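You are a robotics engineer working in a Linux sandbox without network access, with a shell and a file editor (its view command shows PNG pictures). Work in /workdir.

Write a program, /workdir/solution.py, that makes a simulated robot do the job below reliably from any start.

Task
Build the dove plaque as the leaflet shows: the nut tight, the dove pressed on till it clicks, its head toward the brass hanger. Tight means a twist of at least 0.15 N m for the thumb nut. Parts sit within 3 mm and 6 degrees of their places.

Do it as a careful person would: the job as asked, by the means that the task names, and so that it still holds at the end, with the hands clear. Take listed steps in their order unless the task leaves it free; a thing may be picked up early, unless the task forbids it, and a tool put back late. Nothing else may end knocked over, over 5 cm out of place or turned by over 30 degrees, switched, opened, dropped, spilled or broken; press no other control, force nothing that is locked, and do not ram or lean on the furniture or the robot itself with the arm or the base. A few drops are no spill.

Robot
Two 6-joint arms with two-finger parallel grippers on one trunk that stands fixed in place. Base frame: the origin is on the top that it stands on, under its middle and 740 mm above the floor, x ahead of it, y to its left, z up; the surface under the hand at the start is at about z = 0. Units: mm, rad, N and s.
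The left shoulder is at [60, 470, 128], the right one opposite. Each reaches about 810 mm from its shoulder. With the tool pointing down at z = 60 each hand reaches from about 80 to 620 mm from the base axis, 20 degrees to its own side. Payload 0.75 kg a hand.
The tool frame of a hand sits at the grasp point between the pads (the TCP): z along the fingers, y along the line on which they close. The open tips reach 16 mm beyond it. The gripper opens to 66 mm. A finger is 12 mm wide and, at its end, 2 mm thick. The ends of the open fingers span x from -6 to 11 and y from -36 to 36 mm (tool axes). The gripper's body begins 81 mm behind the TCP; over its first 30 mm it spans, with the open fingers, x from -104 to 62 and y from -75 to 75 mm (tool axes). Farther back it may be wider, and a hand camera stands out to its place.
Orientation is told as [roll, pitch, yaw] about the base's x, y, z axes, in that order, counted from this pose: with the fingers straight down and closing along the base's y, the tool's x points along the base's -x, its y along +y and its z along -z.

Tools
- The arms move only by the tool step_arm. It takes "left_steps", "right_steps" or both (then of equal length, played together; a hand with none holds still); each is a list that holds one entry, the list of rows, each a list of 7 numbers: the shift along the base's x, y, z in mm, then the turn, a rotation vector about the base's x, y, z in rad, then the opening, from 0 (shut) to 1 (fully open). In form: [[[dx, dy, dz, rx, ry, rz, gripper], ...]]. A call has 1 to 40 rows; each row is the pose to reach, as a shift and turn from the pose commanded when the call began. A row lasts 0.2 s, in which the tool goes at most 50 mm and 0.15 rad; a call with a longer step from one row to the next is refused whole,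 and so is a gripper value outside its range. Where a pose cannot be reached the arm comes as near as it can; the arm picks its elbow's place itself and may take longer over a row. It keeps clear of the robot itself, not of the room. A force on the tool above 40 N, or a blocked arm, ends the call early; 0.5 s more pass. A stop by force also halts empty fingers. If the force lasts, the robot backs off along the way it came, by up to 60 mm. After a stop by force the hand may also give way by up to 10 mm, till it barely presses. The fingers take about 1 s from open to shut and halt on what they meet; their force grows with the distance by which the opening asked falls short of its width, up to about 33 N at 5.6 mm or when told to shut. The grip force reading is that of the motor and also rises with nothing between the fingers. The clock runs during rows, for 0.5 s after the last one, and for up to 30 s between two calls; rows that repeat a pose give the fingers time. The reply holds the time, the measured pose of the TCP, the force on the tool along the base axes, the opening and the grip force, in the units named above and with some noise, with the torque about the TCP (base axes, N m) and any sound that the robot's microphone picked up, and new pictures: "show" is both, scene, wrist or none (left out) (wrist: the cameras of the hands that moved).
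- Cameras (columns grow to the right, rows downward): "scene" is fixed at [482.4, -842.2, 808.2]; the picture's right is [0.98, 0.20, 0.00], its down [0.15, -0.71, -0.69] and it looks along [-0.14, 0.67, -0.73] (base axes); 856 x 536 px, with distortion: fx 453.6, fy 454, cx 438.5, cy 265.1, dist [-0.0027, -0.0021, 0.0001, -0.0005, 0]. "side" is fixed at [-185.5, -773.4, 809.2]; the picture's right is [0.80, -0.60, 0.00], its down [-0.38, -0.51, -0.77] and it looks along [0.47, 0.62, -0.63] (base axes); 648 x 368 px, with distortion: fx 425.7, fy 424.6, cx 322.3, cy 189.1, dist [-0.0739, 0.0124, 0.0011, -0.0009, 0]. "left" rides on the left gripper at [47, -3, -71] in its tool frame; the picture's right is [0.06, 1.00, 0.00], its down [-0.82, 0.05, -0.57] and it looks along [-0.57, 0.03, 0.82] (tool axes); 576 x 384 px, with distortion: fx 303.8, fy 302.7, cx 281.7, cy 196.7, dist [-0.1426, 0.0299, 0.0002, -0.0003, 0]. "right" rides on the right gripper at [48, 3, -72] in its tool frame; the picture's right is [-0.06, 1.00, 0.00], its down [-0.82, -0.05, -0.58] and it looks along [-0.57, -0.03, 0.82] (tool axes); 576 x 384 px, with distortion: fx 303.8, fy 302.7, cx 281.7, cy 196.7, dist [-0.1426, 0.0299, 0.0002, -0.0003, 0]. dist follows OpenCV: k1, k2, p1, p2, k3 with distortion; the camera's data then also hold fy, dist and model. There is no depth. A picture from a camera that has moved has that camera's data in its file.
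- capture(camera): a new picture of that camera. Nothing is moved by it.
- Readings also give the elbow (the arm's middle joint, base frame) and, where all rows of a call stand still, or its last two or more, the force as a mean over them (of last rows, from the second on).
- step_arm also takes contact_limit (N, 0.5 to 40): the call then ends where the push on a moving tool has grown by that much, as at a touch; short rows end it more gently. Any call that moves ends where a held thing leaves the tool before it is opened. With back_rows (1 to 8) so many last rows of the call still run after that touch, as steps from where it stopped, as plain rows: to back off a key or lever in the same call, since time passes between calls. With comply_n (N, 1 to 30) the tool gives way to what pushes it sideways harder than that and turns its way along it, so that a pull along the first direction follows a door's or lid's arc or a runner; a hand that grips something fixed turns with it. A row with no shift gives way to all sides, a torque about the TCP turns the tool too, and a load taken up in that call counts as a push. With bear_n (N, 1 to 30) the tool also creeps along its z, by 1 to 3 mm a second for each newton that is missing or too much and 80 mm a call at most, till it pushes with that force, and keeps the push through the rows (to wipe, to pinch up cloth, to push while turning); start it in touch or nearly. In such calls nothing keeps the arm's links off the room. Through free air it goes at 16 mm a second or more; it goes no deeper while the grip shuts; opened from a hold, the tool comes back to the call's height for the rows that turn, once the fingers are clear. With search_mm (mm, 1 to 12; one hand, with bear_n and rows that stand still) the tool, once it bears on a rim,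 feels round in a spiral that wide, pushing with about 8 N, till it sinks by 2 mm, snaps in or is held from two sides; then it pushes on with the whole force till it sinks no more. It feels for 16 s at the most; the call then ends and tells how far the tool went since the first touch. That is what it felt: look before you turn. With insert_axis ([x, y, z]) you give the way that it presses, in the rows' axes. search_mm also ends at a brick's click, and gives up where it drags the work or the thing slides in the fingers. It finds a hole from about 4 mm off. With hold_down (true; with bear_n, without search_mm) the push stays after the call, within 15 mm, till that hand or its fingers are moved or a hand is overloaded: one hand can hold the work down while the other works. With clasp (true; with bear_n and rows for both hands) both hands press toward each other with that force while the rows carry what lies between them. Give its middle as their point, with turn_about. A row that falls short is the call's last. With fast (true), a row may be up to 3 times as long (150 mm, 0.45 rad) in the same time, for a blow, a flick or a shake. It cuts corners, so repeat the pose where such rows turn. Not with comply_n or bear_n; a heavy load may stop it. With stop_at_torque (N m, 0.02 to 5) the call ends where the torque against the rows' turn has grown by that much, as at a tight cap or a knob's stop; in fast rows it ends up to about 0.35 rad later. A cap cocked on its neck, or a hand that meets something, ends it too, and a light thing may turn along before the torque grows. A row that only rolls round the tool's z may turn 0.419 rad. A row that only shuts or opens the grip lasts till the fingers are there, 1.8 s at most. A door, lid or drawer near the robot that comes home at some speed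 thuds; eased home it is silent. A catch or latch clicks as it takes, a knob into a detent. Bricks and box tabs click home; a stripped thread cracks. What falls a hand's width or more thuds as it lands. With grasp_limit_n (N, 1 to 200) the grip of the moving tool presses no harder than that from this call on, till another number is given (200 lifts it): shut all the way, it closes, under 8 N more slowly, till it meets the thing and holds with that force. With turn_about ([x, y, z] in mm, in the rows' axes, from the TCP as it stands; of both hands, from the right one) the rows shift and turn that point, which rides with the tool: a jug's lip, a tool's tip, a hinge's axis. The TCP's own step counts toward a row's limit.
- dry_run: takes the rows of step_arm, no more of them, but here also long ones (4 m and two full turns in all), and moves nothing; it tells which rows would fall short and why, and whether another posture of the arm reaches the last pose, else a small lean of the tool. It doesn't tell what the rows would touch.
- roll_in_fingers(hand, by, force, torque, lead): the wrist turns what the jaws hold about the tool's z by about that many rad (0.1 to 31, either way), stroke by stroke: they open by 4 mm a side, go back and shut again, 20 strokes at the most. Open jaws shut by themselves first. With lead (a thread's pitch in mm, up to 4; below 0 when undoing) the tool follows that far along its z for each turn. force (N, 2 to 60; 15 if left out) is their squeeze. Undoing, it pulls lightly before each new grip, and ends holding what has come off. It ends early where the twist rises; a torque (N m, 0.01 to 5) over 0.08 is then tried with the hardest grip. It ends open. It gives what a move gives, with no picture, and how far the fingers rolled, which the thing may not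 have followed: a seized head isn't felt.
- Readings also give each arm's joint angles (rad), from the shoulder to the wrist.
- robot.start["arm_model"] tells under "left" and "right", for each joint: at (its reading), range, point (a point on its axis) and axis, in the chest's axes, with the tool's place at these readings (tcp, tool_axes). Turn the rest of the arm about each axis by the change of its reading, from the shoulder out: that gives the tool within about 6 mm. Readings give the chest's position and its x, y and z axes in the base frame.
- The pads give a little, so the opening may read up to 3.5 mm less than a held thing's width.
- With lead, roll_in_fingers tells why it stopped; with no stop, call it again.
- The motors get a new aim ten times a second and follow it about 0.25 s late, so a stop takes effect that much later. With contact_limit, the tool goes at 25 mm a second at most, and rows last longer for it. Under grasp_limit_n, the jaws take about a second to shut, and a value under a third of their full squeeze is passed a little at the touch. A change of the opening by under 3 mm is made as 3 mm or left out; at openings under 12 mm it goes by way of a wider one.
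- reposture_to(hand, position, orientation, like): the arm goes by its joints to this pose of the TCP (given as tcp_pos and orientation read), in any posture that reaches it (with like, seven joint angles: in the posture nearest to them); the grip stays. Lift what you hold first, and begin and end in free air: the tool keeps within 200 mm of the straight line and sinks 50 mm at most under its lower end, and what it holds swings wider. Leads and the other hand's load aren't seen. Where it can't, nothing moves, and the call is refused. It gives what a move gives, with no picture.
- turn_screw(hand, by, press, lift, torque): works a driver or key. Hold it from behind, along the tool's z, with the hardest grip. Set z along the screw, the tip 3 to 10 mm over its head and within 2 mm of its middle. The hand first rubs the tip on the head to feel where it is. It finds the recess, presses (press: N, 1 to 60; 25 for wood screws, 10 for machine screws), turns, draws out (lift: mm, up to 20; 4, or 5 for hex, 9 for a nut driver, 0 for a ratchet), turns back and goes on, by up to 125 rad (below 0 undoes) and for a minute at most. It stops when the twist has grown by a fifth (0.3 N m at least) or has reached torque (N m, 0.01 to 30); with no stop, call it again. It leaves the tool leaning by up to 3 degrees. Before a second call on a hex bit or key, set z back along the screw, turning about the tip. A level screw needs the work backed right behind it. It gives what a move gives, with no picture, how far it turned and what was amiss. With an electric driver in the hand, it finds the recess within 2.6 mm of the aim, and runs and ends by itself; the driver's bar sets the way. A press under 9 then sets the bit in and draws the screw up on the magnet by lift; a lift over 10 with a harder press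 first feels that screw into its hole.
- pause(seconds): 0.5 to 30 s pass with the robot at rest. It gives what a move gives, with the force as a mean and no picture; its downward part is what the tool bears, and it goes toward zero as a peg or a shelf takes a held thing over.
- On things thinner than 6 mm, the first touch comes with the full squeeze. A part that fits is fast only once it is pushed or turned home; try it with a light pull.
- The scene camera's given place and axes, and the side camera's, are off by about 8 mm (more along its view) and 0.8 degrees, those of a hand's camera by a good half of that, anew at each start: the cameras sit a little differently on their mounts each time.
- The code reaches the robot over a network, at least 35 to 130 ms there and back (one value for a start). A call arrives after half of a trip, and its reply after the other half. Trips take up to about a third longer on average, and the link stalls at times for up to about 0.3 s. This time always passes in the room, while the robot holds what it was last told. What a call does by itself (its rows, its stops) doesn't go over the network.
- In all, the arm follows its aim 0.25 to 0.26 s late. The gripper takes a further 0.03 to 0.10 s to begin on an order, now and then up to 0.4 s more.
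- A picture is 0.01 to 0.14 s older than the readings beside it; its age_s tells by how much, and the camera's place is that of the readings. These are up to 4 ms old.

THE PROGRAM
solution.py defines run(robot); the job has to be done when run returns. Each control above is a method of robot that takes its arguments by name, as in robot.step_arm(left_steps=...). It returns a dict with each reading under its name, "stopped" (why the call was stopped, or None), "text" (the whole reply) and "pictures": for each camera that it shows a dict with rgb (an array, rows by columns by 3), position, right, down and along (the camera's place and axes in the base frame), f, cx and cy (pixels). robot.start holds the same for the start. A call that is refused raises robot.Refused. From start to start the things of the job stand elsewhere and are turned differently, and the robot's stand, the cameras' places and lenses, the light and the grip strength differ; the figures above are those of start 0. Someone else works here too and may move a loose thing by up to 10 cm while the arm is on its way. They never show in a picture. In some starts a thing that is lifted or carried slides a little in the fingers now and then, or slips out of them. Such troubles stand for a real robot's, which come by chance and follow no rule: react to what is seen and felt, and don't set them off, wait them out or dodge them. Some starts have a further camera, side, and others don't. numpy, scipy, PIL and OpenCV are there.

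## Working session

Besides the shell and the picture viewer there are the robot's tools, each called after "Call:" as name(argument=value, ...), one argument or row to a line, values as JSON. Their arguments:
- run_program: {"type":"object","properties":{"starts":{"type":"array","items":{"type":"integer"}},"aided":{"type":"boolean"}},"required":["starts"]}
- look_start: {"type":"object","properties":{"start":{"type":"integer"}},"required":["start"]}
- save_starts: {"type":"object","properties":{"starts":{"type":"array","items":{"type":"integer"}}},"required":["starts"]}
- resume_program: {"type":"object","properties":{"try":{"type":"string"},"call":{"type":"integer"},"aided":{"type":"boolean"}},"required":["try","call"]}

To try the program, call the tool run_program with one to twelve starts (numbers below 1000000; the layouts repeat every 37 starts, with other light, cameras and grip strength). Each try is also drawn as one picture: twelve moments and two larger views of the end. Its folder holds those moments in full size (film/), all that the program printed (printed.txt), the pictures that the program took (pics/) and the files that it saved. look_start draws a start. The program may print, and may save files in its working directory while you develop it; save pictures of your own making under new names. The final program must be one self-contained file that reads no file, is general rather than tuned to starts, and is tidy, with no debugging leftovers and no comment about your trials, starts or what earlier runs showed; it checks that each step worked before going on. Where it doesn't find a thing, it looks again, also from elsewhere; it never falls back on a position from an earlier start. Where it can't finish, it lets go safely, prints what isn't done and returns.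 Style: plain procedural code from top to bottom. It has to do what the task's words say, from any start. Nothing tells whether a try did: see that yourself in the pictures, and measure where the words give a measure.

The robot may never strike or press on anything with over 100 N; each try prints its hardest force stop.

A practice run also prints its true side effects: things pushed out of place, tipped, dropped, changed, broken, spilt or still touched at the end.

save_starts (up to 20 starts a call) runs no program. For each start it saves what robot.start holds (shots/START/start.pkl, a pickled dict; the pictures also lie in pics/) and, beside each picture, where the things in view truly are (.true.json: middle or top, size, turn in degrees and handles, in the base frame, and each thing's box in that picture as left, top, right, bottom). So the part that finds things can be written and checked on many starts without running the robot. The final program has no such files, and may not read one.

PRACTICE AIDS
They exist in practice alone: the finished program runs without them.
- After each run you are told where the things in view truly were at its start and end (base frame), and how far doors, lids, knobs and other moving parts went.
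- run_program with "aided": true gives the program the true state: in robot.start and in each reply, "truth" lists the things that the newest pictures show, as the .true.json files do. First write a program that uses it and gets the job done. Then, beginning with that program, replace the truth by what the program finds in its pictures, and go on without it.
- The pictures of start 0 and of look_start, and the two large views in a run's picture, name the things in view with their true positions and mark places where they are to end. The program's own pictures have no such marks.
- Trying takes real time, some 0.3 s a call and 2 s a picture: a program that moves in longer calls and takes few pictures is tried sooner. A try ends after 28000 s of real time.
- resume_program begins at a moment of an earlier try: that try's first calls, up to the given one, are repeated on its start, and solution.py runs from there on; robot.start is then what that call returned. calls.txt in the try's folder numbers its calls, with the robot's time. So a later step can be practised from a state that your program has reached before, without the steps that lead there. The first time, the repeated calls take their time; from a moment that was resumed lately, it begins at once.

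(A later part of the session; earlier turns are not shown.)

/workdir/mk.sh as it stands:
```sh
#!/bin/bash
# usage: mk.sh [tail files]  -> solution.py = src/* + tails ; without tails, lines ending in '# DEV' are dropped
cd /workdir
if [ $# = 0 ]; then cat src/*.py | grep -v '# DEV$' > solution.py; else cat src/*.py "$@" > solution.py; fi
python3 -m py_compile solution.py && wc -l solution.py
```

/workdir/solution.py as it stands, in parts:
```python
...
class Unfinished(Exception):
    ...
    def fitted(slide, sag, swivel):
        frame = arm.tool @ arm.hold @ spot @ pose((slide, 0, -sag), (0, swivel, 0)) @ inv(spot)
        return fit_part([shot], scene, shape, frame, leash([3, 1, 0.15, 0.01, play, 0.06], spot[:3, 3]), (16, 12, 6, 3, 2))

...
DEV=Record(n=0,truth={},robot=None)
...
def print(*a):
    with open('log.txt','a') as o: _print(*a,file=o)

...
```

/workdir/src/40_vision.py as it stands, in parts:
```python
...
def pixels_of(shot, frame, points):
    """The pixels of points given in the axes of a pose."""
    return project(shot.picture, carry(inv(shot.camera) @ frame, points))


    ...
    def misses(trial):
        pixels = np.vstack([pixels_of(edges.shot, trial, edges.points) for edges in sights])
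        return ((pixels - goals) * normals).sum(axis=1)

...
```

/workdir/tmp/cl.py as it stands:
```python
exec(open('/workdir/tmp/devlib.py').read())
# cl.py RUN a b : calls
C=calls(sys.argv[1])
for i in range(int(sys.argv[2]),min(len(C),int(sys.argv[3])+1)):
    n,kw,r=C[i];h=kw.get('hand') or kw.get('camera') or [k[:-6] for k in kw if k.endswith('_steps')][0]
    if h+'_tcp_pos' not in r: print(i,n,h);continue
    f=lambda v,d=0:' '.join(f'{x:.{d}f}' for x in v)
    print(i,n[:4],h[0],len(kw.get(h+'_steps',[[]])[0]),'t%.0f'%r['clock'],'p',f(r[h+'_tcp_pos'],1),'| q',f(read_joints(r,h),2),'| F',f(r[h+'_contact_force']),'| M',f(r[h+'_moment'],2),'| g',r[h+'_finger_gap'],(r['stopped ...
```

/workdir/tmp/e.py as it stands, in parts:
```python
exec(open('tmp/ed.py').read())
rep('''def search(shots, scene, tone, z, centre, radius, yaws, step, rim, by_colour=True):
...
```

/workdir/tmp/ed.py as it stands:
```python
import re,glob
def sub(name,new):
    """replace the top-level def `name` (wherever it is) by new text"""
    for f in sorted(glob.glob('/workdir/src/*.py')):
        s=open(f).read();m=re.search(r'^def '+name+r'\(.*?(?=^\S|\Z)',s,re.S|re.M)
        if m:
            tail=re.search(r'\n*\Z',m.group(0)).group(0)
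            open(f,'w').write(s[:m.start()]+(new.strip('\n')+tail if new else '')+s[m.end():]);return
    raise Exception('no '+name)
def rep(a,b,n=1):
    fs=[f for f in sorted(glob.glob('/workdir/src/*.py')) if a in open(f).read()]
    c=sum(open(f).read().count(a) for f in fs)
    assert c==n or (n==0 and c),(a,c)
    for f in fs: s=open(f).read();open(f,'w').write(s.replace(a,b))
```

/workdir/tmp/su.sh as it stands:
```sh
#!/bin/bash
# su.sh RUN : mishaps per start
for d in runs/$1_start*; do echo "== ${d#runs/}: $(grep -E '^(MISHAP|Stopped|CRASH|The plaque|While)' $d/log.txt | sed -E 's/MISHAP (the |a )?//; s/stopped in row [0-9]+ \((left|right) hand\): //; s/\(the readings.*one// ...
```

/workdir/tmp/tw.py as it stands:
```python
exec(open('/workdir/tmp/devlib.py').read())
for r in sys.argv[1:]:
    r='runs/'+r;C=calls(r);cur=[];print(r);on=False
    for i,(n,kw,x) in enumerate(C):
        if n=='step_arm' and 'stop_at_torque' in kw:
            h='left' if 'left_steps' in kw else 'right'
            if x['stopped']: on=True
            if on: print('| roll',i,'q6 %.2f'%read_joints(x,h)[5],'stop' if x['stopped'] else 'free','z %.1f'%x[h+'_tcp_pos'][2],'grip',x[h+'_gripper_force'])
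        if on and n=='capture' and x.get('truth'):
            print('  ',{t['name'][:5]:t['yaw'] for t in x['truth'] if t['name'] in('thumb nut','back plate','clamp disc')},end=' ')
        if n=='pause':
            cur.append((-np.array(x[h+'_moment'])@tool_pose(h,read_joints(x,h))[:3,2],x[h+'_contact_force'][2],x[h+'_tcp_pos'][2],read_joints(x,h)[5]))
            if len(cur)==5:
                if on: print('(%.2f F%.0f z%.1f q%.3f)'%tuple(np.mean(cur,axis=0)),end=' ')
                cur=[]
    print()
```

Call:
run_program(
  starts=[2042,2108,2133,2021,2016,2103,2128,2064,2049,2027,2105,2089],
  aided=true,
)

```text
start 2042: the program ran to its end; ended at 1707 s after 851 calls; force stops 0; side effects: none; picture: runs/065_start2042/film.png
truly, at the start (base frame, mm): back plate middle [432.0, -114.0, 31.0], turned -87.0 degrees; long ray middle [313.0, 90.0, 6.0], turned 55.0 degrees; long ray middle [204.0, 307.0, 6.0], turned 112.0 degrees; long ray middle [310.0, 257.0, 6.0], turned -8.0 degrees; long ray middle [449.0, 57.0, 6.0], turned -111.0 degrees; long ray middle [481.0, 152.0, 6.0], turned 2.0 degrees; long ray middle [380.0, 197.0, 6.0], turned 4.0 degrees; short ray middle [223.0, -229.0, 6.0], turned -137.0 degrees; short ray middle [91.0, -235.0, 6.0], turned 23.0 degrees; short ray middle [490.0, -413.0, 6.0], turned 75.0 degrees; short ray middle [235.0, -8.0, 6.0], turned -83.0 degrees; short ray middle [335.0, -358.0, 6.0], turned 140.0 degrees; short ray middle [639.0, -387.0, 6.0], turned 78.0 degrees; clamp disc middle [370.0, -544.0, 9.0], turned 105.0 degrees; thumb nut middle [413.0, -330.0, 6.0], turned 116.0 degrees; wooden dove middle [487.0, 361.0, 9.0], turned -149.0 degrees
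truly, at the end (base frame, mm): back plate middle [237.0, 1.0, 31.0], turned -102.0 degrees; long ray middle [132.0, -22.0, 15.0], turned -162.0 degrees; long ray middle [281.0, -53.0, 15.0], turned -41.0 degrees; long ray middle [199.0, -81.0, 15.0], turned -100.0 degrees; long ray middle [233.0, 91.0, 15.0], turned 78.0 degrees; long ray middle [150.0, 63.0, 15.0], turned 138.0 degrees; long ray middle [298.0, 33.0, 15.0], turned 18.0 degrees; short ray middle [263.0, 59.0, 15.0], turned 49.0 degrees; short ray middle [285.0, -9.0, 15.0], turned -12.0 degrees; short ray middle [193.0, 74.0, 15.0], turned 108.0 degrees; short ray middle [144.0, 20.0, 15.0], turned 168.0 degrees; short ray middle [168.0, -48.0, 15.0], turned -132.0 degrees; short ray middle [238.0, -62.0, 15.0], turned -71.0 degrees; clamp disc middle [215.0, 5.0, 30.0], turned -176.0 degrees; thumb nut middle [215.0, 5.0, 44.0], turned 159.0 degrees; wooden dove middle [213.0, 6.0, 62.0], turned -102.0 degrees

start 2108: the program ran to its end; ended at 1495 s after 780 calls; force stops 0; side effects: none; picture: runs/065_start2108/film.png
truly, at the start (base frame, mm): back plate middle [387.0, -152.0, 31.0], turned -93.0 degrees; long ray middle [446.0, 121.0, 6.0], turned 12.0 degrees; long ray middle [230.0, 12.0, 6.0], turned -4.0 degrees; long ray middle [465.0, 260.0, 6.0], turned -3.0 degrees; long ray middle [481.0, 55.0, 6.0], turned -11.0 degrees; long ray middle [414.0, -19.0, 6.0], turned 174.0 degrees; long ray middle [190.0, 240.0, 6.0], turned -4.0 degrees; short ray middle [139.0, -299.0, 6.0], turned 178.0 degrees; short ray middle [220.0, -320.0, 6.0], turned -64.0 degrees; short ray middle [259.0, -478.0, 6.0], turned 60.0 degrees; short ray middle [371.0, -499.0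, 6.0], turned 16.0 degrees; short ray middle [233.0, -592.0, 6.0], turned 29.0 degrees; short ray middle [329.0, -340.0, 6.0], turned 95.0 degrees; clamp disc middle [426.0, -609.0, 9.0], turned -13.0 degrees; thumb nut middle [495.0, -350.0, 6.0], turned -60.0 degrees; wooden dove middle [398.0, 388.0, 9.0], turned -41.0 degrees
truly, at the end (base frame, mm): back plate middle [231.0, -8.0, 31.0], turned -104.0 degrees; long ray middle [294.0, 21.0, 15.0], turned 16.0 degrees; long ray middle [230.0, 82.0, 15.0], turned 77.0 degrees; long ray middle [147.0, 57.0, 15.0], turned 136.0 degrees; long ray middle [273.0, -63.0, 15.0], turned -44.0 degrees; long ray middle [126.0, -28.0, 15.0], turned -163.0 degrees; long ray middle [189.0, -88.0, 15.0], turned -103.0 degrees; short ray middle [259.0, 49.0, 15.0], turned 47.0 degrees; short ray middle [190.0, 65.0, 15.0], turned 107.0 degrees; short ray middle [141.0, 13.0, 15.0], turned 166.0 degrees; short ray middle [161.0, -55.0, 15.0], turned -133.0 degrees; short ray middle [230.0, -72.0, 15.0], turned -73.0 degrees; short ray middle [279.0, -20.0, 15.0], turned -13.0 degrees; clamp disc middle [210.0, -3.0, 30.0], turned 79.0 degrees; thumb nut middle [210.0, -3.0, 44.0], turned -29.0 degrees; wooden dove middle [208.0, -3.0, 62.0], turned -104.0 degrees

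start 2133: the program ran to its end; ended at 1535 s after 772 calls; force stops 0; side effects: none; picture: runs/065_start2133/film.png
truly, at the start (base frame, mm): back plate middle [334.0, -3.0, 31.0], turned -94.0 degrees; long ray middle [154.0, 84.0, 6.0], turned 31.0 degrees; long ray middle [243.0, 409.0, 6.0], turned 162.0 degrees; long ray middle [230.0, 187.0, 6.0], turned 170.0 degrees; long ray middle [362.0, 146.0, 6.0], turned 22.0 degrees; long ray middle [403.0, 221.0, 6.0], turned -4.0 degrees; long ray middle [275.0, 296.0, 6.0], turned 1.0 degrees; short ray middle [485.0, -413.0, 6.0], turned -56.0 degrees; short ray middle [54.0, -271.0, 6.0], turned 39.0 degrees; short ray middle [207.0, -212.0, 6.0], turned -80.0 degrees; short ray middle [392.0, -461.0, 6.0], turned 123.0 degrees; short ray middle [329.0, -299.0, 6.0], turned 145.0 degrees; short ray middle [446.0, -308.0, 6.0], turned -20.0 degrees; clamp disc middle [221.0, -511.0, 9.0], turned 177.0 degrees; thumb nut middle [77.0, -55.0, 6.0], turned 36.0 degrees; wooden dove middle [400.0, 398.0, 9.0], turned 88.0 degrees
truly, at the end (base frame, mm): back plate middle [241.0, -2.0, 31.0], turned -104.0 degrees; long ray middle [135.0, -20.0, 15.0], turned -164.0 degrees; long ray middle [282.0, -57.0, 15.0], turned -44.0 degrees; long ray middle [241.0, 89.0, 15.0], turned 76.0 degrees; long ray middle [156.0, 65.0, 15.0], turned 136.0 degrees; long ray middle [303.0, 28.0, 15.0], turned 16.0 degrees; long ray middle [198.0, -80.0, 15.0], turned -104.0 degrees; short ray middle [169.0, -47.0, 15.0], turned -135.0 degrees; short ray middle [269.0, 55.0, 15.0], turned 45.0 degrees; short ray middle [150.0, 22.0, 15.0], turned 165.0 degrees; short ray middle [238.0, -65.0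, 15.0], turned -74.0 degrees; short ray middle [200.0, 73.0, 15.0], turned 105.0 degrees; short ray middle [288.0, -14.0, 15.0], turned -15.0 degrees; clamp disc middle [219.0, 4.0, 30.0], turned -66.0 degrees; thumb nut middle [219.0, 4.0, 44.0], turned 3.0 degrees; wooden dove middle [217.0, 5.0, 62.0], turned -104.0 degrees

start 2021: the program ran to its end; ended at 1894 s after 980 calls; force stops 0; side effects: none; picture: runs/065_start2021/film.png
truly, at the start (base frame, mm): back plate middle [338.0, -24.0, 31.0], turned -103.0 degrees; long ray middle [217.0, 195.0, 6.0], turned 105.0 degrees; long ray middle [632.0, 249.0, 6.0], turned 23.0 degrees; long ray middle [246.0, 304.0, 6.0], turned -32.0 degrees; long ray middle [388.0, 147.0, 6.0], turned -33.0 degrees; long ray middle [501.0, 186.0, 6.0], turned -14.0 degrees; long ray middle [499.0, 286.0, 6.0], turned -16.0 degrees; short ray middle [134.0, 29.0, 6.0], turned -89.0 degrees; short ray middle [110.0, -101.0, 6.0], turned 142.0 degrees; short ray middle [101.0, -257.0, 6.0], turned 166.0 degrees; short ray middle [200.0, -274.0, 6.0], turned -47.0 degrees; short ray middle [396.0, -253.0, 6.0], turned -109.0 degrees; short ray middle [151.0, -366.0, 6.0], turned 173.0 degrees; clamp disc middle [365.0, -440.0, 9.0], turned 126.0 degrees; thumb nut middle [305.0, -216.0, 6.0], turned -162.0 degrees; wooden dove middle [323.0, 429.0, 9.0], turned -114.0 degrees
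truly, at the end (base frame, mm): back plate middle [234.0, -4.0, 31.0], turned -102.0 degrees; long ray middle [129.0, -27.0, 15.0], turned -162.0 degrees; long ray middle [277.0, -57.0, 15.0], turned -42.0 degrees; long ray middle [195.0, -85.0, 15.0], turned -101.0 degrees; long ray middle [295.0, 28.0, 15.0], turned 18.0 degrees; long ray middle [230.0, 86.0, 15.0], turned 78.0 degrees; long ray middle [147.0, 59.0, 15.0], turned 138.0 degrees; short ray middle [142.0, 15.0, 15.0], turned 168.0 degrees; short ray middle [282.0, -14.0, 15.0], turned -11.0 degrees; short ray middle [165.0, -52.0, 15.0], turned -132.0 degrees; short ray middle [189.0, 68.0, 15.0], turned 108.0 degrees; short ray middle [235.0, -67.0, 15.0], turned -72.0 degrees; short ray middle [259.0, 54.0, 15.0], turned 48.0 degrees; clamp disc middle [212.0, 0.0, 30.0], turned -161.0 degrees; thumb nut middle [212.0, 1.0, 44.0], turned -150.0 degrees; wooden dove middle [210.0, 1.0, 62.0], turned -102.0 degrees

start 2016: the program ran to its end; ended at 1361 s after 723 calls; force stops 0; side effects: none; picture: runs/065_start2016/film.png
truly, at the start (base frame, mm): back plate middle [328.0, -56.0, 31.0], turned -104.0 degrees; long ray middle [252.0, 334.0, 6.0], turned -97.0 degrees; long ray middle [57.0, 198.0, 6.0], turned 144.0 degrees; long ray middle [190.0, 110.0, 6.0], turned -8.0 degrees; long ray middle [290.0, 212.0, 6.0], turned -174.0 degrees; long ray middle [498.0, 336.0, 6.0], turned -113.0 degrees; long ray middle [395.0, 305.0, 6.0], turned 125.0 degrees; short ray middle [243.0, -288.0, 6.0], turned 157.0 degrees; short ray middle [530.0, -421.0, 6.0], turned 0.0 degrees; short ray middle [237.0, -365.0, 6.0], turned -146.0 degrees; short ray middle [509.0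, -270.0, 6.0], turned 98.0 degrees; short ray middle [437.0, -329.0, 6.0], turned 13.0 degrees; short ray middle [65.0, -292.0, 6.0], turned -107.0 degrees; clamp disc middle [380.0, -545.0, 9.0], turned 30.0 degrees; thumb nut middle [413.0, -227.0, 6.0], turned -76.0 degrees; wooden dove middle [390.0, 473.0, 9.0], turned 85.0 degrees
truly, at the end (base frame, mm): back plate middle [239.0, -6.0, 31.0], turned -102.0 degrees; long ray middle [199.0, -87.0, 15.0], turned -102.0 degrees; long ray middle [152.0, 57.0, 15.0], turned 138.0 degrees; long ray middle [134.0, -28.0, 15.0], turned -162.0 degrees; long ray middle [236.0, 84.0, 15.0], turned 78.0 degrees; long ray middle [283.0, -59.0, 15.0], turned -42.0 degrees; long ray middle [301.0, 25.0, 15.0], turned 17.0 degrees; short ray middle [147.0, 13.0, 15.0], turned 169.0 degrees; short ray middle [169.0, -54.0, 15.0], turned -133.0 degrees; short ray middle [265.0, 52.0, 15.0], turned 50.0 degrees; short ray middle [240.0, -69.0, 15.0], turned -72.0 degrees; short ray middle [287.0, -15.0, 15.0], turned -11.0 degrees; short ray middle [195.0, 67.0, 15.0], turned 108.0 degrees; clamp disc middle [217.0, -1.0, 30.0], turned 128.0 degrees; thumb nut middle [218.0, -1.0, 44.0], turned -62.0 degrees; wooden dove middle [215.0, -1.0, 62.0], turned -102.0 degrees

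start 2103: the program ran to its end; ended at 1826 s after 912 calls; force stops 0; side effects: none; picture: runs/065_start2103/film.png
truly, at the start (base frame, mm): back plate middle [350.0, -81.0, 31.0], turned -98.0 degrees; long ray middle [309.0, 191.0, 6.0], turned -41.0 degrees; long ray middle [137.0, 64.0, 6.0], turned 137.0 degrees; long ray middle [383.0, 450.0, 6.0], turned -4.0 degrees; long ray middle [436.0, 92.0, 6.0], turned -2.0 degrees; long ray middle [577.0, 160.0, 6.0], turned -136.0 degrees; long ray middle [302.0, 93.0, 6.0], turned -25.0 degrees; short ray middle [247.0, -219.0, 6.0], turned -121.0 degrees; short ray middle [238.0, -377.0, 6.0], turned -111.0 degrees; short ray middle [98.0, -304.0, 6.0], turned -160.0 degrees; short ray middle [407.0, -252.0, 6.0], turned 18.0 degrees; short ray middle [315.0, -551.0, 6.0], turned -88.0 degrees; short ray middle [319.0, -329.0, 6.0], turned -150.0 degrees; clamp disc middle [429.0, -451.0, 9.0], turned 172.0 degrees; thumb nut middle [272.0, -465.0, 6.0], turned -179.0 degrees; wooden dove middle [381.0, 313.0, 9.0], turned -15.0 degrees
truly, at the end (base frame, mm): back plate middle [236.0, -13.0, 31.0], turned -145.0 degrees; long ray middle [144.0, 43.0, 15.0], turned 154.0 degrees; long ray middle [296.0, 55.0, 15.0], turned 34.0 degrees; long ray middle [151.0, -45.0, 15.0], turned -144.0 degrees; long ray middle [230.0, -81.0, 15.0], turned -85.0 degrees; long ray middle [302.0, -32.0, 15.0], turned -26.0 degrees; long ray middle [217.0, 93.0, 15.0], turned 94.0 degrees; short ray middle [182.0, 65.0, 15.0], turned 125.0 degrees; short ray middle [152.0, 0.0, 15.0], turned -176.0 degrees; short ray middle [294.0, 11.0, 15.0], turned 4.0 degrees; short ray middle [264.0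, -53.0, 15.0], turned -55.0 degrees; short ray middle [254.0, 70.0, 15.0], turned 63.0 degrees; short ray middle [193.0, -59.0, 15.0], turned -114.0 degrees; clamp disc middle [223.0, 6.0, 30.0], turned -172.0 degrees; thumb nut middle [223.0, 6.0, 44.0], turned 177.0 degrees; wooden dove middle [222.0, 7.0, 62.0], turned -146.0 degrees

start 2128: the program ran to its end; ended at 1450 s after 770 calls; force stops 1, the hardest at 40 N; side effects: none; picture: runs/065_start2128/film.png
truly, at the start (base frame, mm): back plate middle [386.0, 37.0, 31.0], turned 79.0 degrees; long ray middle [178.0, 124.0, 6.0], turned -38.0 degrees; long ray middle [219.0, 218.0, 6.0], turned 5.0 degrees; long ray middle [261.0, 313.0, 6.0], turned -7.0 degrees; long ray middle [432.0, 187.0, 6.0], turned 3.0 degrees; long ray middle [385.0, 298.0, 6.0], turned -101.0 degrees; long ray middle [488.0, 376.0, 6.0], turned 137.0 degrees; short ray middle [241.0, -423.0, 6.0], turned -6.0 degrees; short ray middle [195.0, -239.0, 6.0], turned 67.0 degrees; short ray middle [122.0, -313.0, 6.0], turned -54.0 degrees; short ray middle [566.0, -310.0, 6.0], turned 129.0 degrees; short ray middle [277.0, -160.0, 6.0], turned 69.0 degrees; short ray middle [340.0, -245.0, 6.0], turned 102.0 degrees; clamp disc middle [450.0, -385.0, 9.0], turned 89.0 degrees; thumb nut middle [485.0, -152.0, 6.0], turned 50.0 degrees; wooden dove middle [266.0, 453.0, 9.0], turned -16.0 degrees
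truly, at the end (base frame, mm): back plate middle [200.0, 1.0, 31.0], turned 80.0 degrees; long ray middle [303.0, 28.0, 15.0], turned 20.0 degrees; long ray middle [154.0, 53.0, 15.0], turned 140.0 degrees; long ray middle [236.0, 83.0, 15.0], turned 81.0 degrees; long ray middle [289.0, -58.0, 15.0], turned -39.0 degrees; long ray middle [207.0, -89.0, 15.0], turned -99.0 degrees; long ray middle [140.0, -33.0, 15.0], turned -160.0 degrees; short ray middle [151.0, 10.0, 15.0], turned 170.0 degrees; short ray middle [197.0, 64.0, 15.0], turned 111.0 degrees; short ray middle [292.0, -14.0, 15.0], turned -9.0 degrees; short ray middle [176.0, -58.0, 15.0], turned -129.0 degrees; short ray middle [247.0, -69.0, 15.0], turned -69.0 degrees; short ray middle [267.0, 53.0, 15.0], turned 51.0 degrees; clamp disc middle [222.0, -3.0, 30.0], turned 139.0 degrees; thumb nut middle [222.0, -3.0, 44.0], turned 54.0 degrees; wooden dove middle [224.0, -3.0, 62.0], turned 81.0 degrees

start 2064: the program ran to its end; ended at 1931 s after 980 calls; force stops 1, the hardest at 40 N; side effects: none; picture: runs/065_start2064/film.png
truly, at the start (base frame, mm): back plate middle [320.0, -53.0, 31.0], turned -104.0 degrees; long ray middle [565.0, 207.0, 6.0], turned 59.0 degrees; long ray middle [199.0, 211.0, 6.0], turned -19.0 degrees; long ray middle [220.0, 322.0, 6.0], turned 63.0 degrees; long ray middle [443.0, 62.0, 6.0], turned 1.0 degrees; long ray middle [328.0, 119.0, 6.0], turned -154.0 degrees; long ray middle [441.0, 179.0, 6.0], turned -25.0 degrees; short ray middle [327.0, -386.0, 6.0], turned -14.0 degrees; short ray middle [208.0, -168.0, 6.0], turned -170.0 degrees; short ray middle [286.0, -279.0, 6.0], turned -129.0 degrees; short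 ray middle [114.0, -10.0, 6.0], turned -73.0 degrees; short ray middle [211.0, -435.0, 6.0], turned 28.0 degrees; short ray middle [122.0, -260.0, 6.0], turned 50.0 degrees; clamp disc middle [400.0, -515.0, 9.0], turned 132.0 degrees; thumb nut middle [301.0, -197.0, 6.0], turned 169.0 degrees; wooden dove middle [392.0, 399.0, 9.0], turned 16.0 degrees
truly, at the end (base frame, mm): back plate middle [240.0, -3.0, 31.0], turned -105.0 degrees; long ray middle [196.0, -82.0, 15.0], turned -105.0 degrees; long ray middle [157.0, 65.0, 15.0], turned 135.0 degrees; long ray middle [303.0, 25.0, 15.0], turned 15.0 degrees; long ray middle [280.0, -59.0, 15.0], turned -45.0 degrees; long ray middle [134.0, -19.0, 15.0], turned -165.0 degrees; long ray middle [242.0, 87.0, 15.0], turned 74.0 degrees; short ray middle [237.0, -67.0, 15.0], turned -75.0 degrees; short ray middle [270.0, 53.0, 15.0], turned 44.0 degrees; short ray middle [168.0, -48.0, 15.0], turned -135.0 degrees; short ray middle [148.0, 22.0, 15.0], turned 165.0 degrees; short ray middle [201.0, 72.0, 15.0], turned 104.0 degrees; short ray middle [288.0, -16.0, 15.0], turned -15.0 degrees; clamp disc middle [218.0, 3.0, 30.0], turned -155.0 degrees; thumb nut middle [219.0, 3.0, 44.0], turned 174.0 degrees; wooden dove middle [216.0, 4.0, 62.0], turned -106.0 degrees

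start 2049: the program ran to its end; ended at 1550 s after 793 calls; force stops 0; side effects: none; picture: runs/065_start2049/film.png
truly, at the start (base frame, mm): back plate middle [402.0, 28.0, 31.0], turned -102.0 degrees; long ray middle [293.0, 180.0, 6.0], turned -10.0 degrees; long ray middle [350.0, 273.0, 6.0], turned 55.0 degrees; long ray middle [154.0, 237.0, 6.0], turned 53.0 degrees; long ray middle [468.0, 176.0, 6.0], turned -29.0 degrees; long ray middle [488.0, 284.0, 6.0], turned -11.0 degrees; long ray middle [597.0, 281.0, 6.0], turned 76.0 degrees; short ray middle [308.0, -80.0, 6.0], turned 159.0 degrees; short ray middle [233.0, 55.0, 6.0], turned -124.0 degrees; short ray middle [133.0, -62.0, 6.0], turned -92.0 degrees; short ray middle [295.0, -335.0, 6.0], turned 74.0 degrees; short ray middle [406.0, -149.0, 6.0], turned 175.0 degrees; short ray middle [278.0, -485.0, 6.0], turned 39.0 degrees; clamp disc middle [78.0, -284.0, 9.0], turned -97.0 degrees; thumb nut middle [411.0, -376.0, 6.0], turned -24.0 degrees; wooden dove middle [514.0, 441.0, 9.0], turned 174.0 degrees
truly, at the end (base frame, mm): back plate middle [235.0, -6.0, 31.0], turned -98.0 degrees; long ray middle [145.0, 51.0, 15.0], turned 142.0 degrees; long ray middle [282.0, -57.0, 15.0], turned -39.0 degrees; long ray middle [227.0, 84.0, 15.0], turned 81.0 degrees; long ray middle [201.0, -89.0, 15.0], turned -98.0 degrees; long ray middle [295.0, 29.0, 15.0], turned 22.0 degrees; long ray middle [132.0, -35.0, 15.0], turned -159.0 degrees; short ray middle [240.0, -69.0, 15.0], turned -68.0 degrees; short ray middle [258.0, 54.0, 15.0], turned 52.0 degrees; short ray middle [284.0, -13.0, 15.0], turned -8.0 degrees; short ray middle [188.0, 64.0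, 15.0], turned 111.0 degrees; short ray middle [143.0, 8.0, 15.0], turned 172.0 degrees; short ray middle [169.0, -58.0, 15.0], turned -129.0 degrees; clamp disc middle [214.0, -3.0, 30.0], turned -89.0 degrees; thumb nut middle [213.0, -3.0, 44.0], turned 12.0 degrees; wooden dove middle [211.0, -2.0, 62.0], turned -99.0 degrees

start 2027: the program ran to its end; ended at 1439 s after 733 calls; force stops 0; side effects: none; picture: runs/065_start2027/film.png
truly, at the start (base frame, mm): back plate middle [320.0, -53.0, 31.0], turned -104.0 degrees; long ray middle [565.0, 207.0, 6.0], turned 59.0 degrees; long ray middle [199.0, 211.0, 6.0], turned -19.0 degrees; long ray middle [220.0, 322.0, 6.0], turned 63.0 degrees; long ray middle [443.0, 62.0, 6.0], turned 1.0 degrees; long ray middle [328.0, 119.0, 6.0], turned -154.0 degrees; long ray middle [441.0, 179.0, 6.0], turned -25.0 degrees; short ray middle [327.0, -386.0, 6.0], turned -14.0 degrees; short ray middle [208.0, -168.0, 6.0], turned -170.0 degrees; short ray middle [286.0, -279.0, 6.0], turned -129.0 degrees; short ray middle [114.0, -10.0, 6.0], turned -73.0 degrees; short ray middle [211.0, -435.0, 6.0], turned 28.0 degrees; short ray middle [122.0, -260.0, 6.0], turned 50.0 degrees; clamp disc middle [400.0, -515.0, 9.0], turned 132.0 degrees; thumb nut middle [301.0, -197.0, 6.0], turned 169.0 degrees; wooden dove middle [392.0, 399.0, 9.0], turned 16.0 degrees
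truly, at the end (base frame, mm): back plate middle [239.0, -2.0, 31.0], turned -102.0 degrees; long ray middle [300.0, 30.0, 15.0], turned 18.0 degrees; long ray middle [152.0, 61.0, 15.0], turned 138.0 degrees; long ray middle [200.0, -83.0, 15.0], turned -102.0 degrees; long ray middle [236.0, 88.0, 15.0], turned 77.0 degrees; long ray middle [283.0, -55.0, 15.0], turned -42.0 degrees; long ray middle [135.0, -25.0, 15.0], turned -161.0 degrees; short ray middle [287.0, -11.0, 15.0], turned -11.0 degrees; short ray middle [265.0, 56.0, 15.0], turned 48.0 degrees; short ray middle [170.0, -51.0, 15.0], turned -132.0 degrees; short ray middle [147.0, 17.0, 15.0], turned 168.0 degrees; short ray middle [195.0, 71.0, 15.0], turned 108.0 degrees; short ray middle [240.0, -65.0, 15.0], turned -72.0 degrees; clamp disc middle [217.0, 3.0, 30.0], turned -155.0 degrees; thumb nut middle [217.0, 3.0, 44.0], turned 180.0 degrees; wooden dove middle [215.0, 3.0, 62.0], turned -102.0 degrees

start 2105: the program ran to its end; ended at 1512 s after 837 calls; force stops 0; side effects: none; picture: runs/065_start2105/film.png
truly, at the start (base frame, mm): back plate middle [236.0, 3.0, 31.0], turned 24.0 degrees; long ray middle [330.0, 318.0, 6.0], turned -166.0 degrees; long ray middle [192.0, 183.0, 6.0], turned 16.0 degrees; long ray middle [94.0, 258.0, 6.0], turned -5.0 degrees; long ray middle [416.0, 96.0, 6.0], turned 13.0 degrees; long ray middle [311.0, 246.0, 6.0], turned -13.0 degrees; long ray middle [445.0, 222.0, 6.0], turned 89.0 degrees; short ray middle [322.0, -266.0, 6.0], turned -147.0 degrees; short ray middle [122.0, -277.0, 6.0], turned -7.0 degrees; short ray middle [582.0, -350.0, 6.0], turned -79.0 degrees; short ray middle [433.0, -267.0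, 6.0], turned 56.0 degrees; short ray middle [420.0, 12.0, 6.0], turned 126.0 degrees; short ray middle [425.0, -163.0, 6.0], turned 162.0 degrees; clamp disc middle [464.0, -464.0, 9.0], turned -40.0 degrees; thumb nut middle [515.0, -316.0, 6.0], turned -63.0 degrees; wooden dove middle [251.0, 423.0, 9.0], turned 67.0 degrees
truly, at the end (base frame, mm): back plate middle [205.0, 23.0, 31.0], turned 25.0 degrees; long ray middle [143.0, 53.0, 15.0], turned 145.0 degrees; long ray middle [135.0, -34.0, 15.0], turned -155.0 degrees; long ray middle [222.0, 90.0, 15.0], turned 85.0 degrees; long ray middle [293.0, 40.0, 15.0], turned 25.0 degrees; long ray middle [207.0, -84.0, 15.0], turned -95.0 degrees; long ray middle [286.0, -47.0, 15.0], turned -35.0 degrees; short ray middle [285.0, -3.0, 15.0], turned -5.0 degrees; short ray middle [143.0, 9.0, 15.0], turned 175.0 degrees; short ray middle [244.0, -62.0, 15.0], turned -65.0 degrees; short ray middle [173.0, -55.0, 15.0], turned -125.0 degrees; short ray middle [255.0, 61.0, 15.0], turned 55.0 degrees; short ray middle [184.0, 68.0, 15.0], turned 115.0 degrees; clamp disc middle [214.0, 2.0, 30.0], turned 37.0 degrees; thumb nut middle [214.0, 3.0, 44.0], turned -29.0 degrees; wooden dove middle [215.0, 1.0, 62.0], turned 25.0 degrees

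start 2089: the program ran to its end; ended at 1861 s after 948 calls; force stops 0; side effects: none; picture: runs/065_start2089/film.png
truly, at the start (base frame, mm): back plate middle [412.0, -1.0, 31.0], turned -99.0 degrees; long ray middle [280.0, 191.0, 6.0], turned 30.0 degrees; long ray middle [364.0, 283.0, 6.0], turned -8.0 degrees; long ray middle [220.0, 318.0, 6.0], turned 56.0 degrees; long ray middle [539.0, 144.0, 6.0], turned 18.0 degrees; long ray middle [401.0, 173.0, 6.0], turned -10.0 degrees; long ray middle [566.0, 233.0, 6.0], turned -1.0 degrees; short ray middle [359.0, -203.0, 6.0], turned 66.0 degrees; short ray middle [483.0, -151.0, 6.0], turned -164.0 degrees; short ray middle [227.0, -208.0, 6.0], turned 108.0 degrees; short ray middle [208.0, -451.0, 6.0], turned 82.0 degrees; short ray middle [197.0, 18.0, 6.0], turned 60.0 degrees; short ray middle [527.0, -533.0, 6.0], turned 18.0 degrees; clamp disc middle [329.0, -361.0, 9.0], turned -168.0 degrees; thumb nut middle [475.0, -256.0, 6.0], turned -46.0 degrees; wooden dove middle [541.0, 408.0, 9.0], turned -58.0 degrees
truly, at the end (base frame, mm): back plate middle [238.0, -1.0, 31.0], turned -101.0 degrees; long ray middle [234.0, 89.0, 15.0], turned 78.0 degrees; long ray middle [200.0, -83.0, 15.0], turned -101.0 degrees; long ray middle [283.0, -54.0, 15.0], turned -40.0 degrees; long ray middle [134.0, -25.0, 15.0], turned -161.0 degrees; long ray middle [151.0, 61.0, 15.0], turned 139.0 degrees; long ray middle [300.0, 31.0, 15.0], turned 18.0 degrees; short ray middle [240.0, -64.0, 15.0], turned -71.0 degrees; short ray middle [287.0, -10.0, 15.0], turned -10.0 degrees; short ray middle [169.0, -50.0, 15.0], turned -132.0 degrees; short ray middle [264.0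, 57.0, 15.0], turned 50.0 degrees; short ray middle [147.0, 17.0, 15.0], turned 168.0 degrees; short ray middle [194.0, 71.0, 15.0], turned 109.0 degrees; clamp disc middle [216.0, 3.0, 30.0], turned -124.0 degrees; thumb nut middle [217.0, 3.0, 44.0], turned -20.0 degrees; wooden dove middle [214.0, 4.0, 62.0], turned -101.0 degrees
```

```bash
cd /workdir && tmp/su.sh 065 2>&1 | cut -c1-190; grep -h "STOPPED" runs/065_start2128/log.txt runs/065_start2064/log.txt | grep -v torque | cut -c1-220
```

```text
== 065_start2016: The plaque is built.;
== 065_start2021: fingers did not shut on the long@184; held thing left the tool@616;The plaque is built.;
== 065_start2027: The plaque is built.;
== 065_start2042: fingers did not shut on the long@273;long notflat@357;The plaque is built.;
== 065_start2049: fingers did not shut on the short@94;The plaque is built.;
== 065_start2064: long cannot be put in as it is held@179;long notflat@247;long notflat@302;The plaque is built.;
== 065_start2089: fingers did not shut on the short@70;long notflat@232;long notflat@381;The plaque is built.;
== 065_start2103: fingers did not shut on the long@84;long is not where it was@269;long notflat@393;The plaque is built.;
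== 065_start2105: long notflat@239;The plaque is built.;
== 065_start2108: fingers did not shut on the long@271;The plaque is built.;
== 065_start2128:  force 40 N @732;The plaque is built.;
== 065_start2133: disc cannot be put on as it is held@519;The plaque is built.;
  [call 732 step_arm STOPPED: stopped in row 1 (left hand): the force on the tool passed its limit at 40 N (the readings are from after the stop); the commanded pose is now the measured one ]
  [call 974 step_arm STOPPED: stopped in row 2 (left hand): the force on the tool passed its limit at 40 N (the readings are from after the stop); the commanded pose is now the measured one ]
```

```bash
cd /workdir && for s in 2128 2064 2016 2027 2049; do echo == $s; grep -E "press |STOPPED.*force|ON BOLT dove|poked|onto" runs/065_start$s/log.txt | tail -12 | cut -c1-150; done; python3 tmp/tw.py 065 | cut -c1-170
```

```text
== 2128
  onto [-0.83 -0.85 -4.51 -2.93 10.35 -2.38] -0.2
  onto [ -0.44  -0.67  -7.28 -10.84   8.1    1.39] -1.3
  [call 732 step_arm STOPPED: stopped in row 1 (left hand): the force on the tool passed its limit at 40 N (the readings are from after the stop); the
  onto [ 0.06 -0.07 -4.55 -3.34 -3.3  -1.9 ] 3.1
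  press [1.1, -4.4, 6.3] 53.4 
  press [-1.5, 4.0, 5.6] 52.5 
  press [1.1, -0.6, 11.1] 52.4 
  press [4.6, -13.8, 18.1] 51.6 snap
  ON BOLT dove 138 share 0.87 [ 0.17  0.15 52.74  0.19 -3.17 -3.7 ] TRUE z [52.0, 71.0] tilt 0 plateyaw 170 rel [-0.03 -0.19  1.  ]
== 2064
  onto [-1.87 -0.12 -6.16 -0.74 18.34 -1.68] 0.1
  onto [-0.94 -0.68 -4.59 -9.17  5.89  3.28] 1.1
  onto [-0.27  0.68 -5.4   9.39  7.13 -0.28] -3.0
  press [-0.6, 3.8, 4.3] 54.7 
  press [-0.5, 3.3, 7.2] 54.1 
  press [1.3, -3.4, 12.8] 53.3 
  [call 974 step_arm STOPPED: stopped in row 2 (left hand): the force on the tool passed its limit at 40 N (the readings are from after the stop); the
  ON BOLT dove 182 share 0.80 [-0.64  0.54 53.26  1.18 -3.69 -0.68] TRUE z [52.0, 71.0] tilt 0 plateyaw -15 rel [-0.69  0.51 -1.  ]
== 2016
  onto [-0.99 -0.16 -7.91  4.24 14.3  -2.07] -0.7
  onto [-0.08 -0.08 -5.21 -5.47  6.41  0.95] 0.1
  poked [-0.27 -0.45  0.05 -1.15 -4.29  0.91] 11.2
  onto [ 0.02  0.2  -6.61  9.14 -1.12  0.79] 4.0
  press [3.0, -5.6, 12.3] 53.8 
  press [0.8, -2.7, 12.5] 53.7 
  press [-2.1, 7.5, 11.8] 53.5 
  press [0.4, -0.3, 15.6] 53.4 
  press [-1.2, 3.2, 17.4] 52.7 snap
  ON BOLT dove 134 share 0.86 [ 0.02  0.15 52.17  0.04 -0.8  -0.5 ] TRUE z [52.0, 71.0] tilt 0 plateyaw -12 rel [-0.22 -0.1   0.  ]
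== 2027
  onto [-1.21 -0.83 -4.56 -1.98  9.09 -2.67] -1.9
  onto [ 0.38 -0.49 -6.1  -7.03  8.7   0.77] 3.1
  onto [-0.76  0.88 -4.62 12.57 -9.37 -2.13] -1.2
  press [-3.2, 7.8, 2.3] 54.0 
  press [0.4, 3.1, 7.0] 53.5 
  press [0.8, -4.7, 11.3] 53.2 
  press [1.6, -3.3, 14.3] 52.5 snap
  ON BOLT dove 135 share 0.76 [-0.34 -0.27 52.18  0.22 -1.74  1.36] TRUE z [52.0, 71.0] tilt 0 plateyaw -12 rel [-0.22 -0.1   0.  ]
== 2049
  onto [ 0.09  0.42 -5.35 -3.17  6.88 -1.42] 0.4
  poked [ 0.75 -1.22  3.94 -9.09 -6.92 -0.54] 14.9
  poked [ 0.72 -2.02  3.74 -8.19 -8.95 -2.53] 10.8
  poked [ 0.62 -2.37  3.45 -9.13 -6.97 -3.55] 13.0
  poked [  1.71  -3.6    2.37 -11.41 -14.82  -3.36] 10.3
  onto [-0.07 -2.43 -6.02  4.04 -4.33 -1.49] 5.7
  press [3.9, -10.6, 12.3] 55.0 
  press [3.1, -9.4, 14.0] 55.0 
  press [1.7, -7.3, 14.9] 55.0 
  press [1.6, -1.5, 15.7] 54.9 
  press [0.2, -3.0, 17.0] 53.8 snap
  ON BOLT dove 149 share 0.79 [  0.01   0.22  52.88  -0.6   -3.1  -13.57] TRUE z [52.0, 71.0] tilt 0 plateyaw -8 rel [-0.02  0.58 -1.  ]Traceback (most recent call last):
  File "/workdir/tmp/tw.py", line 3, in <module>
    r='runs/'+r;C=calls(r);cur=[];print(r);on=False
                  ~~~~~^^^
  File "<string>", line 61, in calls
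FileNotFoundError: [Errno 2] No such file or directory: 'runs/065/calls.pkl'
```

```bash
cd /workdir && python3 tmp/cl.py runs/065_start2128 722 740 | cut -c1-220; python3 tmp/cl.py runs/065_start2064 970 977 | cut -c1-220; python3 tmp/tw.py $(ls runs | grep ^065) 2>&1 | cut -c1-150 | tail -60
```

```text
722 capture right
723 step l 1 t1366 p 240.8 344.7 171.7 | q -0.60 -0.47 2.21 -0.00 1.36 -0.07 | F -1 -1 -0 | M 0.10 -0.05 0.00 | g 46.0 
724 dry_run left
725 step r 17 t1370 p 231.6 -353.6 171.5 | q 0.58 -0.47 2.21 0.02 1.43 -0.00 | F 9 7 3 | M 0.23 -0.26 0.00 | g 65.9 
726 step l 11 t1373 p 270.0 447.8 102.8 | q -0.11 -0.43 2.42 0.00 1.11 1.65 | F 1 -0 7 | M 0.01 0.35 0.00 | g 65.9 
727 capture left
728 step l 3 t1374 p 269.4 448.8 42.6 | q -0.10 -0.29 2.55 0.00 0.84 1.65 | F 0 -1 7 | M 0.00 0.36 0.06 | g 38.0 
729 step l 11 t1377 p 270.0 448.9 41.8 | q -0.10 -0.29 2.55 0.00 0.83 1.66 | F -3 0 4 | M -0.02 0.06 0.01 | g 38.0 
730 step l 5 t1379 p 267.2 450.3 28.2 | q -0.10 -0.25 2.57 0.00 0.79 1.66 | F 1 -1 8 | M 0.04 0.36 -0.05 | g 38.0 
731 step l 2 t1380 p 265.0 450.3 23.3 | q -0.10 -0.23 2.58 0.00 0.78 1.66 | F -3 1 6 | M 0.04 -0.33 -0.02 | g 38.0 
732 step l 1 t1381 p 264.5 450.5 23.2 | q -0.10 -0.23 2.58 0.00 0.79 1.67 | F -2 2 5 | M 0.06 -0.09 -0.05 | g 21.8 stopped in row 1 (left hand): the force on the tool passed i
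733 step l 6 t1383 p 264.5 450.3 23.3 | q -0.10 -0.23 2.58 0.01 0.79 1.65 | F 4 0 1 | M 0.04 0.34 -0.06 | g 21.6 
734 step l 1 t1384 p 264.5 450.3 23.3 | q -0.10 -0.23 2.58 0.01 0.79 1.65 | F -0 1 2 | M -0.10 -0.32 0.02 | g 31.5 
735 step l 5 t1386 p 262.9 449.5 49.3 | q -0.10 -0.30 2.53 0.00 0.92 1.66 | F 1 -1 -10 | M 0.03 -0.42 -0.03 | g 31.7 
736 step r 18 t1390 p 215.3 -49.5 218.2 | q 1.21 0.34 1.14 0.03 1.70 -0.02 | F -6 -15 -7 | M 0.13 -0.01 -0.03 | g 65.9 
737 capture right
738 step l 1 t1392 p 264.1 449.7 50.6 | q -0.10 -0.30 2.53 0.00 0.92 1.66 | F -1 0 -8 | M -0.13 -0.38 0.03 | g 45.8 
739 dry_run left
740 step r 18 t1396 p 234.4 -352.3 171.0 | q 0.58 -0.46 2.20 0.02 1.43 -0.00 | F 8 6 2 | M 0.07 -0.29 -0.01 | g 65.9 
970 capture left
971 step l 2 t1913 p 215.9 7.5 77.8 | q -1.24 0.54 1.29 -0.03 1.34 2.20 | F -1 4 4 | M -0.04 -0.06 0.01 | g 21.4 
972 step l 2 t1914 p 215.9 7.6 77.2 | q -1.24 0.54 1.30 -0.03 1.34 2.20 | F -0 3 7 | M -0.19 -0.25 -0.01 | g 21.4 
973 step l 2 t1915 p 215.8 7.7 76.4 | q -1.24 0.54 1.30 -0.03 1.34 2.20 | F 1 -3 13 | M 0.02 -0.18 0.00 | g 21.4 
974 step l 2 t1917 p 215.3 7.6 75.4 | q -1.24 0.54 1.30 -0.03 1.33 2.20 | F 4 -9 6 | M 0.06 -0.08 0.00 | g 21.8 stopped in row 2 (left hand): the force on the tool passed i
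975 step l 6 t1918 p 215.3 7.4 75.7 | q -1.24 0.54 1.30 -0.03 1.33 2.20 | F 3 -9 7 | M 0.01 -0.05 -0.02 | g 21.8 
976 step l 1 t1920 p 215.8 7.6 75.9 | q -1.24 0.54 1.30 -0.03 1.34 2.20 | F 1 -2 2 | M 0.14 0.13 0.02 | g 31.4 
977 step l 5 t1922 p 215.0 9.2 98.3 | q -1.24 0.52 1.25 -0.03 1.42 2.20 | F -0 -0 -9 | M -0.35 -0.20 0.02 | g 31.7 
runs/065_start2016
| roll 662 q6 -1.08 stop z 54.6 grip 32.2
(0.26 F11 z56.4 q-2.607) (0.34 F14 z56.4 q-2.576) 
runs/065_start2021
| roll 927 q6 -1.09 stop z 58.1 grip 33.4
(0.33 F11 z58.0 q-2.610) 
runs/065_start2027
| roll 685 q6 -1.10 stop z 58.2 grip 32.4
(0.30 F15 z59.2 q-2.613) 
runs/065_start2042
| roll 792 q6 -0.67 stop z 59.3 grip 31.6
(0.25 F11 z59.7 q-2.504) (0.31 F12 z59.6 q-2.470) 
runs/065_start2049
| roll 732 q6 -1.33 stop z 60.4 grip 32.9
(0.30 F8 z58.7 q-2.654) 
runs/065_start2064
| roll 875 q6 -1.32 stop z 57.0 grip 33.1
(0.21 F14 z57.6 q-2.610) (0.18 F14 z57.0 q-2.574) (0.18 F12 z56.8 q-2.539) (0.15 F10 z56.7 q-2.501) (0.11 F12 z56.5 q-2.464) | roll 916 q6 -2.05 stop 
(0.23 F11 z58.1 q-2.604) (0.28 F10 z57.9 q-2.574) (0.33 F10 z57.7 q-2.543) 
runs/065_start2089
| roll 849 q6 -1.30 stop z 56.3 grip 32.8
(0.25 F8 z60.1 q-2.608) (0.17 F7 z59.5 q-2.565) (0.18 F7 z59.3 q-2.531) (0.17 F7 z59.1 q-2.499) (0.13 F7 z59.2 q-2.461) | roll 891 q6 -2.28 stop z 58.
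(0.30 F11 z58.6 q-2.612) 
runs/065_start2103
| roll 838 q6 -1.04 stop z 53.9 grip 33.6
(0.30 F13 z54.2 q-2.604) | roll 856 q6 -1.49 stop z 53.6 grip 33.0
(0.30 F12 z57.0 q-2.613) 
runs/065_start2105
| roll 709 q6 -1.86 stop z 56.6 grip 33.1
(0.23 F12 z55.3 q-2.673) (0.28 F11 z55.3 q-2.637) (0.27 F11 z55.2 q-2.600) (0.24 F11 z55.0 q-2.564) (0.22 F12 z54.7 q-2.535) (0.20 F11 z54.6 q-2.494) 
(0.34 F10 z56.8 q-2.682) 
runs/065_start2108
| roll 732 q6 -1.11 stop z 61.0 grip 32.9
(0.31 F10 z59.7 q-2.589) 
runs/065_start2128
| roll 681 q6 -1.14 stop z 57.9 grip 31.8
(0.27 F11 z58.3 q-2.605) (0.27 F12 z58.3 q-2.568) (0.28 F12 z58.3 q-2.536) (0.31 F12 z58.2 q-2.501) 
runs/065_start2133
| roll 711 q6 -1.23 stop z 60.9 grip 31.3
(0.24 F10 z59.2 q-2.624) (0.23 F10 z59.2 q-2.586) (0.30 F12 z59.0 q-2.560) 
```

```bash
cd /workdir && ./mk.sh && (python3 -m pyflakes solution.py 2>&1 | head); grep -n -i -E "DEV|truth|open\(|pickle|print\(|start [0-9]|trial" solution.py; python3 - <<'E'
import ast
src=open('/workdir/solution.py').read();T=ast.parse(src)
loads={n.id for n in ast.walk(T) if isinstance(n,ast.Name) and isinstance(n.ctx,ast.Load)}
for n in T.body:
    if isinstance(n,(ast.FunctionDef,ast.ClassDef)) and n.name not in loads: print('unused def',n.name)
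    if isinstance(n,ast.Assign):
        for t in ast.walk(n):
            if isinstance(t,ast.Name) and isinstance(t.ctx,ast.Store) and t.id not in loads: print('unused global',t.id)
    if isinstance(n,ast.FunctionDef):
        L={x.id for x in ast.walk(n) if isinstance(x,ast.Name) and isinstance(x.ctx,ast.Load)}
        for x in ast.walk(n):
            if isinstance(x,ast.Name) and isinstance(x.ctx,ast.Store) and x.id not in L and x.id!='_': print('unused local',n.name,x.id)
            if isinstance(x,ast.arg) and x.arg not in L: print('unused arg',n.name,x.arg)
import builtins
defined={x.id for x in ast.walk(T) if isinstance(x,ast.Name) and isinstance(x.ctx,ast.Store)}|{x.arg for x in ast.walk(T) if isinstance(x,ast.arg)}|{x.name for x in ast.walk(T) if isinstance(x,(ast.FunctionDef,ast.ClassDef,ast.ExceptHandler))}|{(a.asname or a.name) for x in ast.walk(T) if isinstance(x,(ast.Import,ast.ImportFrom)) for a in x.names}
print('undefined',loads-defined-set(dir(builtins)))
attrs_set={x.attr for x in ast.walk(T) if isinstance(x,ast.Attribute) and isinstance(x.ctx,ast.Store)}|{k.arg for x in ast.walk(T) if isinstance(x,ast.Call) and getattr(x.func,'id','')=='Record' for k in x.keywords}
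attrs_get={x.attr for x in ast.walk(T) if isinstance(x,ast.Attribute) and isinstance(x.ctx,ast.Load)}
print('attrs never read',attrs_set-attrs_get)
print('longest',max(map(len,src.splitlines())), sum(len(l)>125 for l in src.splitlines()))
E
grep -n "^def see_held" -A24 src/*.py | cut -d- -f3-
```

```text
2092 solution.py
python3.13: No module named pyflakes
468:    def misses(trial):
469:        pixels = np.vstack([pixels_of(edges.shot, trial, edges.points) for edges in sights])
2079:            print("While taking the hands clear:", mishap)
2089:        print("The plaque is built.")
2091:        print(f"Stopped, because {reason}. Not done:", "; ".join(undone(table)) or "the dove's place is not confirmed")
unused local see_held first
unused def run
undefined set()
attrs never read {None}
longest 131 8
src/80_hands.py:161:def see_held(arm, shot, scene):
    """Measures how the thing sits in the fingers, where it may have swivelled or slid; the scene lies behind it."""
    shape = kind = arm.held.kind
    spot = pose(GRIPS[kind].spot) @ pose((0, 0, 4))
    if kind == "long ray":
        shot, scene, shape = altered(shot, rgb=np.dstack([50 * yellowness(shot)] * 3)), [], "long ray's face"
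    play = 0.01 if kind == "nut" else 0.06

    def fitted(slide, sag, swivel):
        frame = arm.tool @ arm.hold @ spot @ pose((slide, 0, -sag), (0, swivel, 0)) @ inv(spot)
        return fit_part([shot], scene, shape, frame, leash([3, 1, 0.15, 0.01, play, 0.06], spot[:3, 3]), (16, 12, 6, 3, 2))

    fit = first = fitted(0, 0, 0)
    if fit.share < 0.8:
        other = max((fitted(slide, sag, swivel * play) for slide, sag in ((0, 0), (0, 3), (0, 6), (6, 0), (-6, 0))
                     for swivel in (0, 2, -2, 4.5, -4.5)), key=lambda fit: fit.share * fit.count)
        fit = other if other.share * other.count > 1.35 * fit.share * fit.count else fit
    print("  held", shot.n, "share %.2f %.2f n %d" % (first.share, fit.share, fit.count), six(inv(arm.tool @ arm.hold @ spot) @ fit.frame @ spot) * K6, arm.gap)  # DEV
    if fit.share < (0.3 if kind == "dove" else 0.45):
        raise Mishap(f"the {kind} has shifted in the fingers")
    arm.hold = inv(arm.tool) @ fit.frame


def between_neighbours(shot, thing, grasp):
    """Shifts a grasp and sets its opening so that each finger comes down where the shot shows bare table."""
```

```bash
cd /workdir && python3 - <<'E'
exec(open('tmp/ed.py').read())
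rep('''    fit = first = fitted(0, 0, 0)
''','''    fit = fitted(0, 0, 0)
    first = fit  # DEV
''')
rep('''    def misses(trial):
        pixels = np.vstack([pixels_of(edges.shot, trial, edges.points)''','''    def misses(guess):
        pixels = np.vstack([pixels_of(edges.shot, guess, edges.points)''')
E
grep -n "def misses(guess)" -A4 src/40_vision.py; ./mk.sh; awk 'length>125{print FILENAME": "FNR": "$0}' solution.py; cp solution.py old/final_v1.py
```

```text
226:    def misses(guess):
227-        pixels = np.vstack([pixels_of(edges.shot, guess, edges.points) for edges in sights])
228-        return ((pixels - goals) * normals).sum(axis=1)
229-
230-    miss = misses(frame)
2092 solution.py
solution.py: 1078:     scene = plate_scene(table, table.plate) + [(MODELS[thing.kind], thing.frame) for thing in table.loose if thing is not sought]
solution.py: 1097:     on_edge = [levelled(guess, guess[2, 3] - 10) @ pose((0, 6 * side, 6.4), (0, -0.07, 0)) @ pose(turn=(side * np.pi / 2, 0, 0))
solution.py: 1122:             tried = [fit_askew(ordered, kind, frame) for frame in stray_places(ordered[:1], table, kind, place[:2, 3], 140, 2)[:4]]
solution.py: 1561:             if has_room(table, circles("plaque", plate), 5) and all(serves(arms, table, plate, kind, spare) for kind in kinds):
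solution.py: 1648:     """Works the held ray into its slot till it is seen to lie on the slot's floor; lifts it again if it lands on the teeth."""
solution.py: 1665:     """Lets go of a seated ray with the wrist leaning toward the slot's end, so that the parting fingers do not draw it out."""
solution.py: 1821:     """Lowers the held thing over the bolt's end, feeling round for its hole in wider and wider circles if it lands beside that."""
solution.py: 1965:     """Presses the held dove on, harder and harder, till it clicks; where no click is heard, a light pull tells if it is fast."""
```

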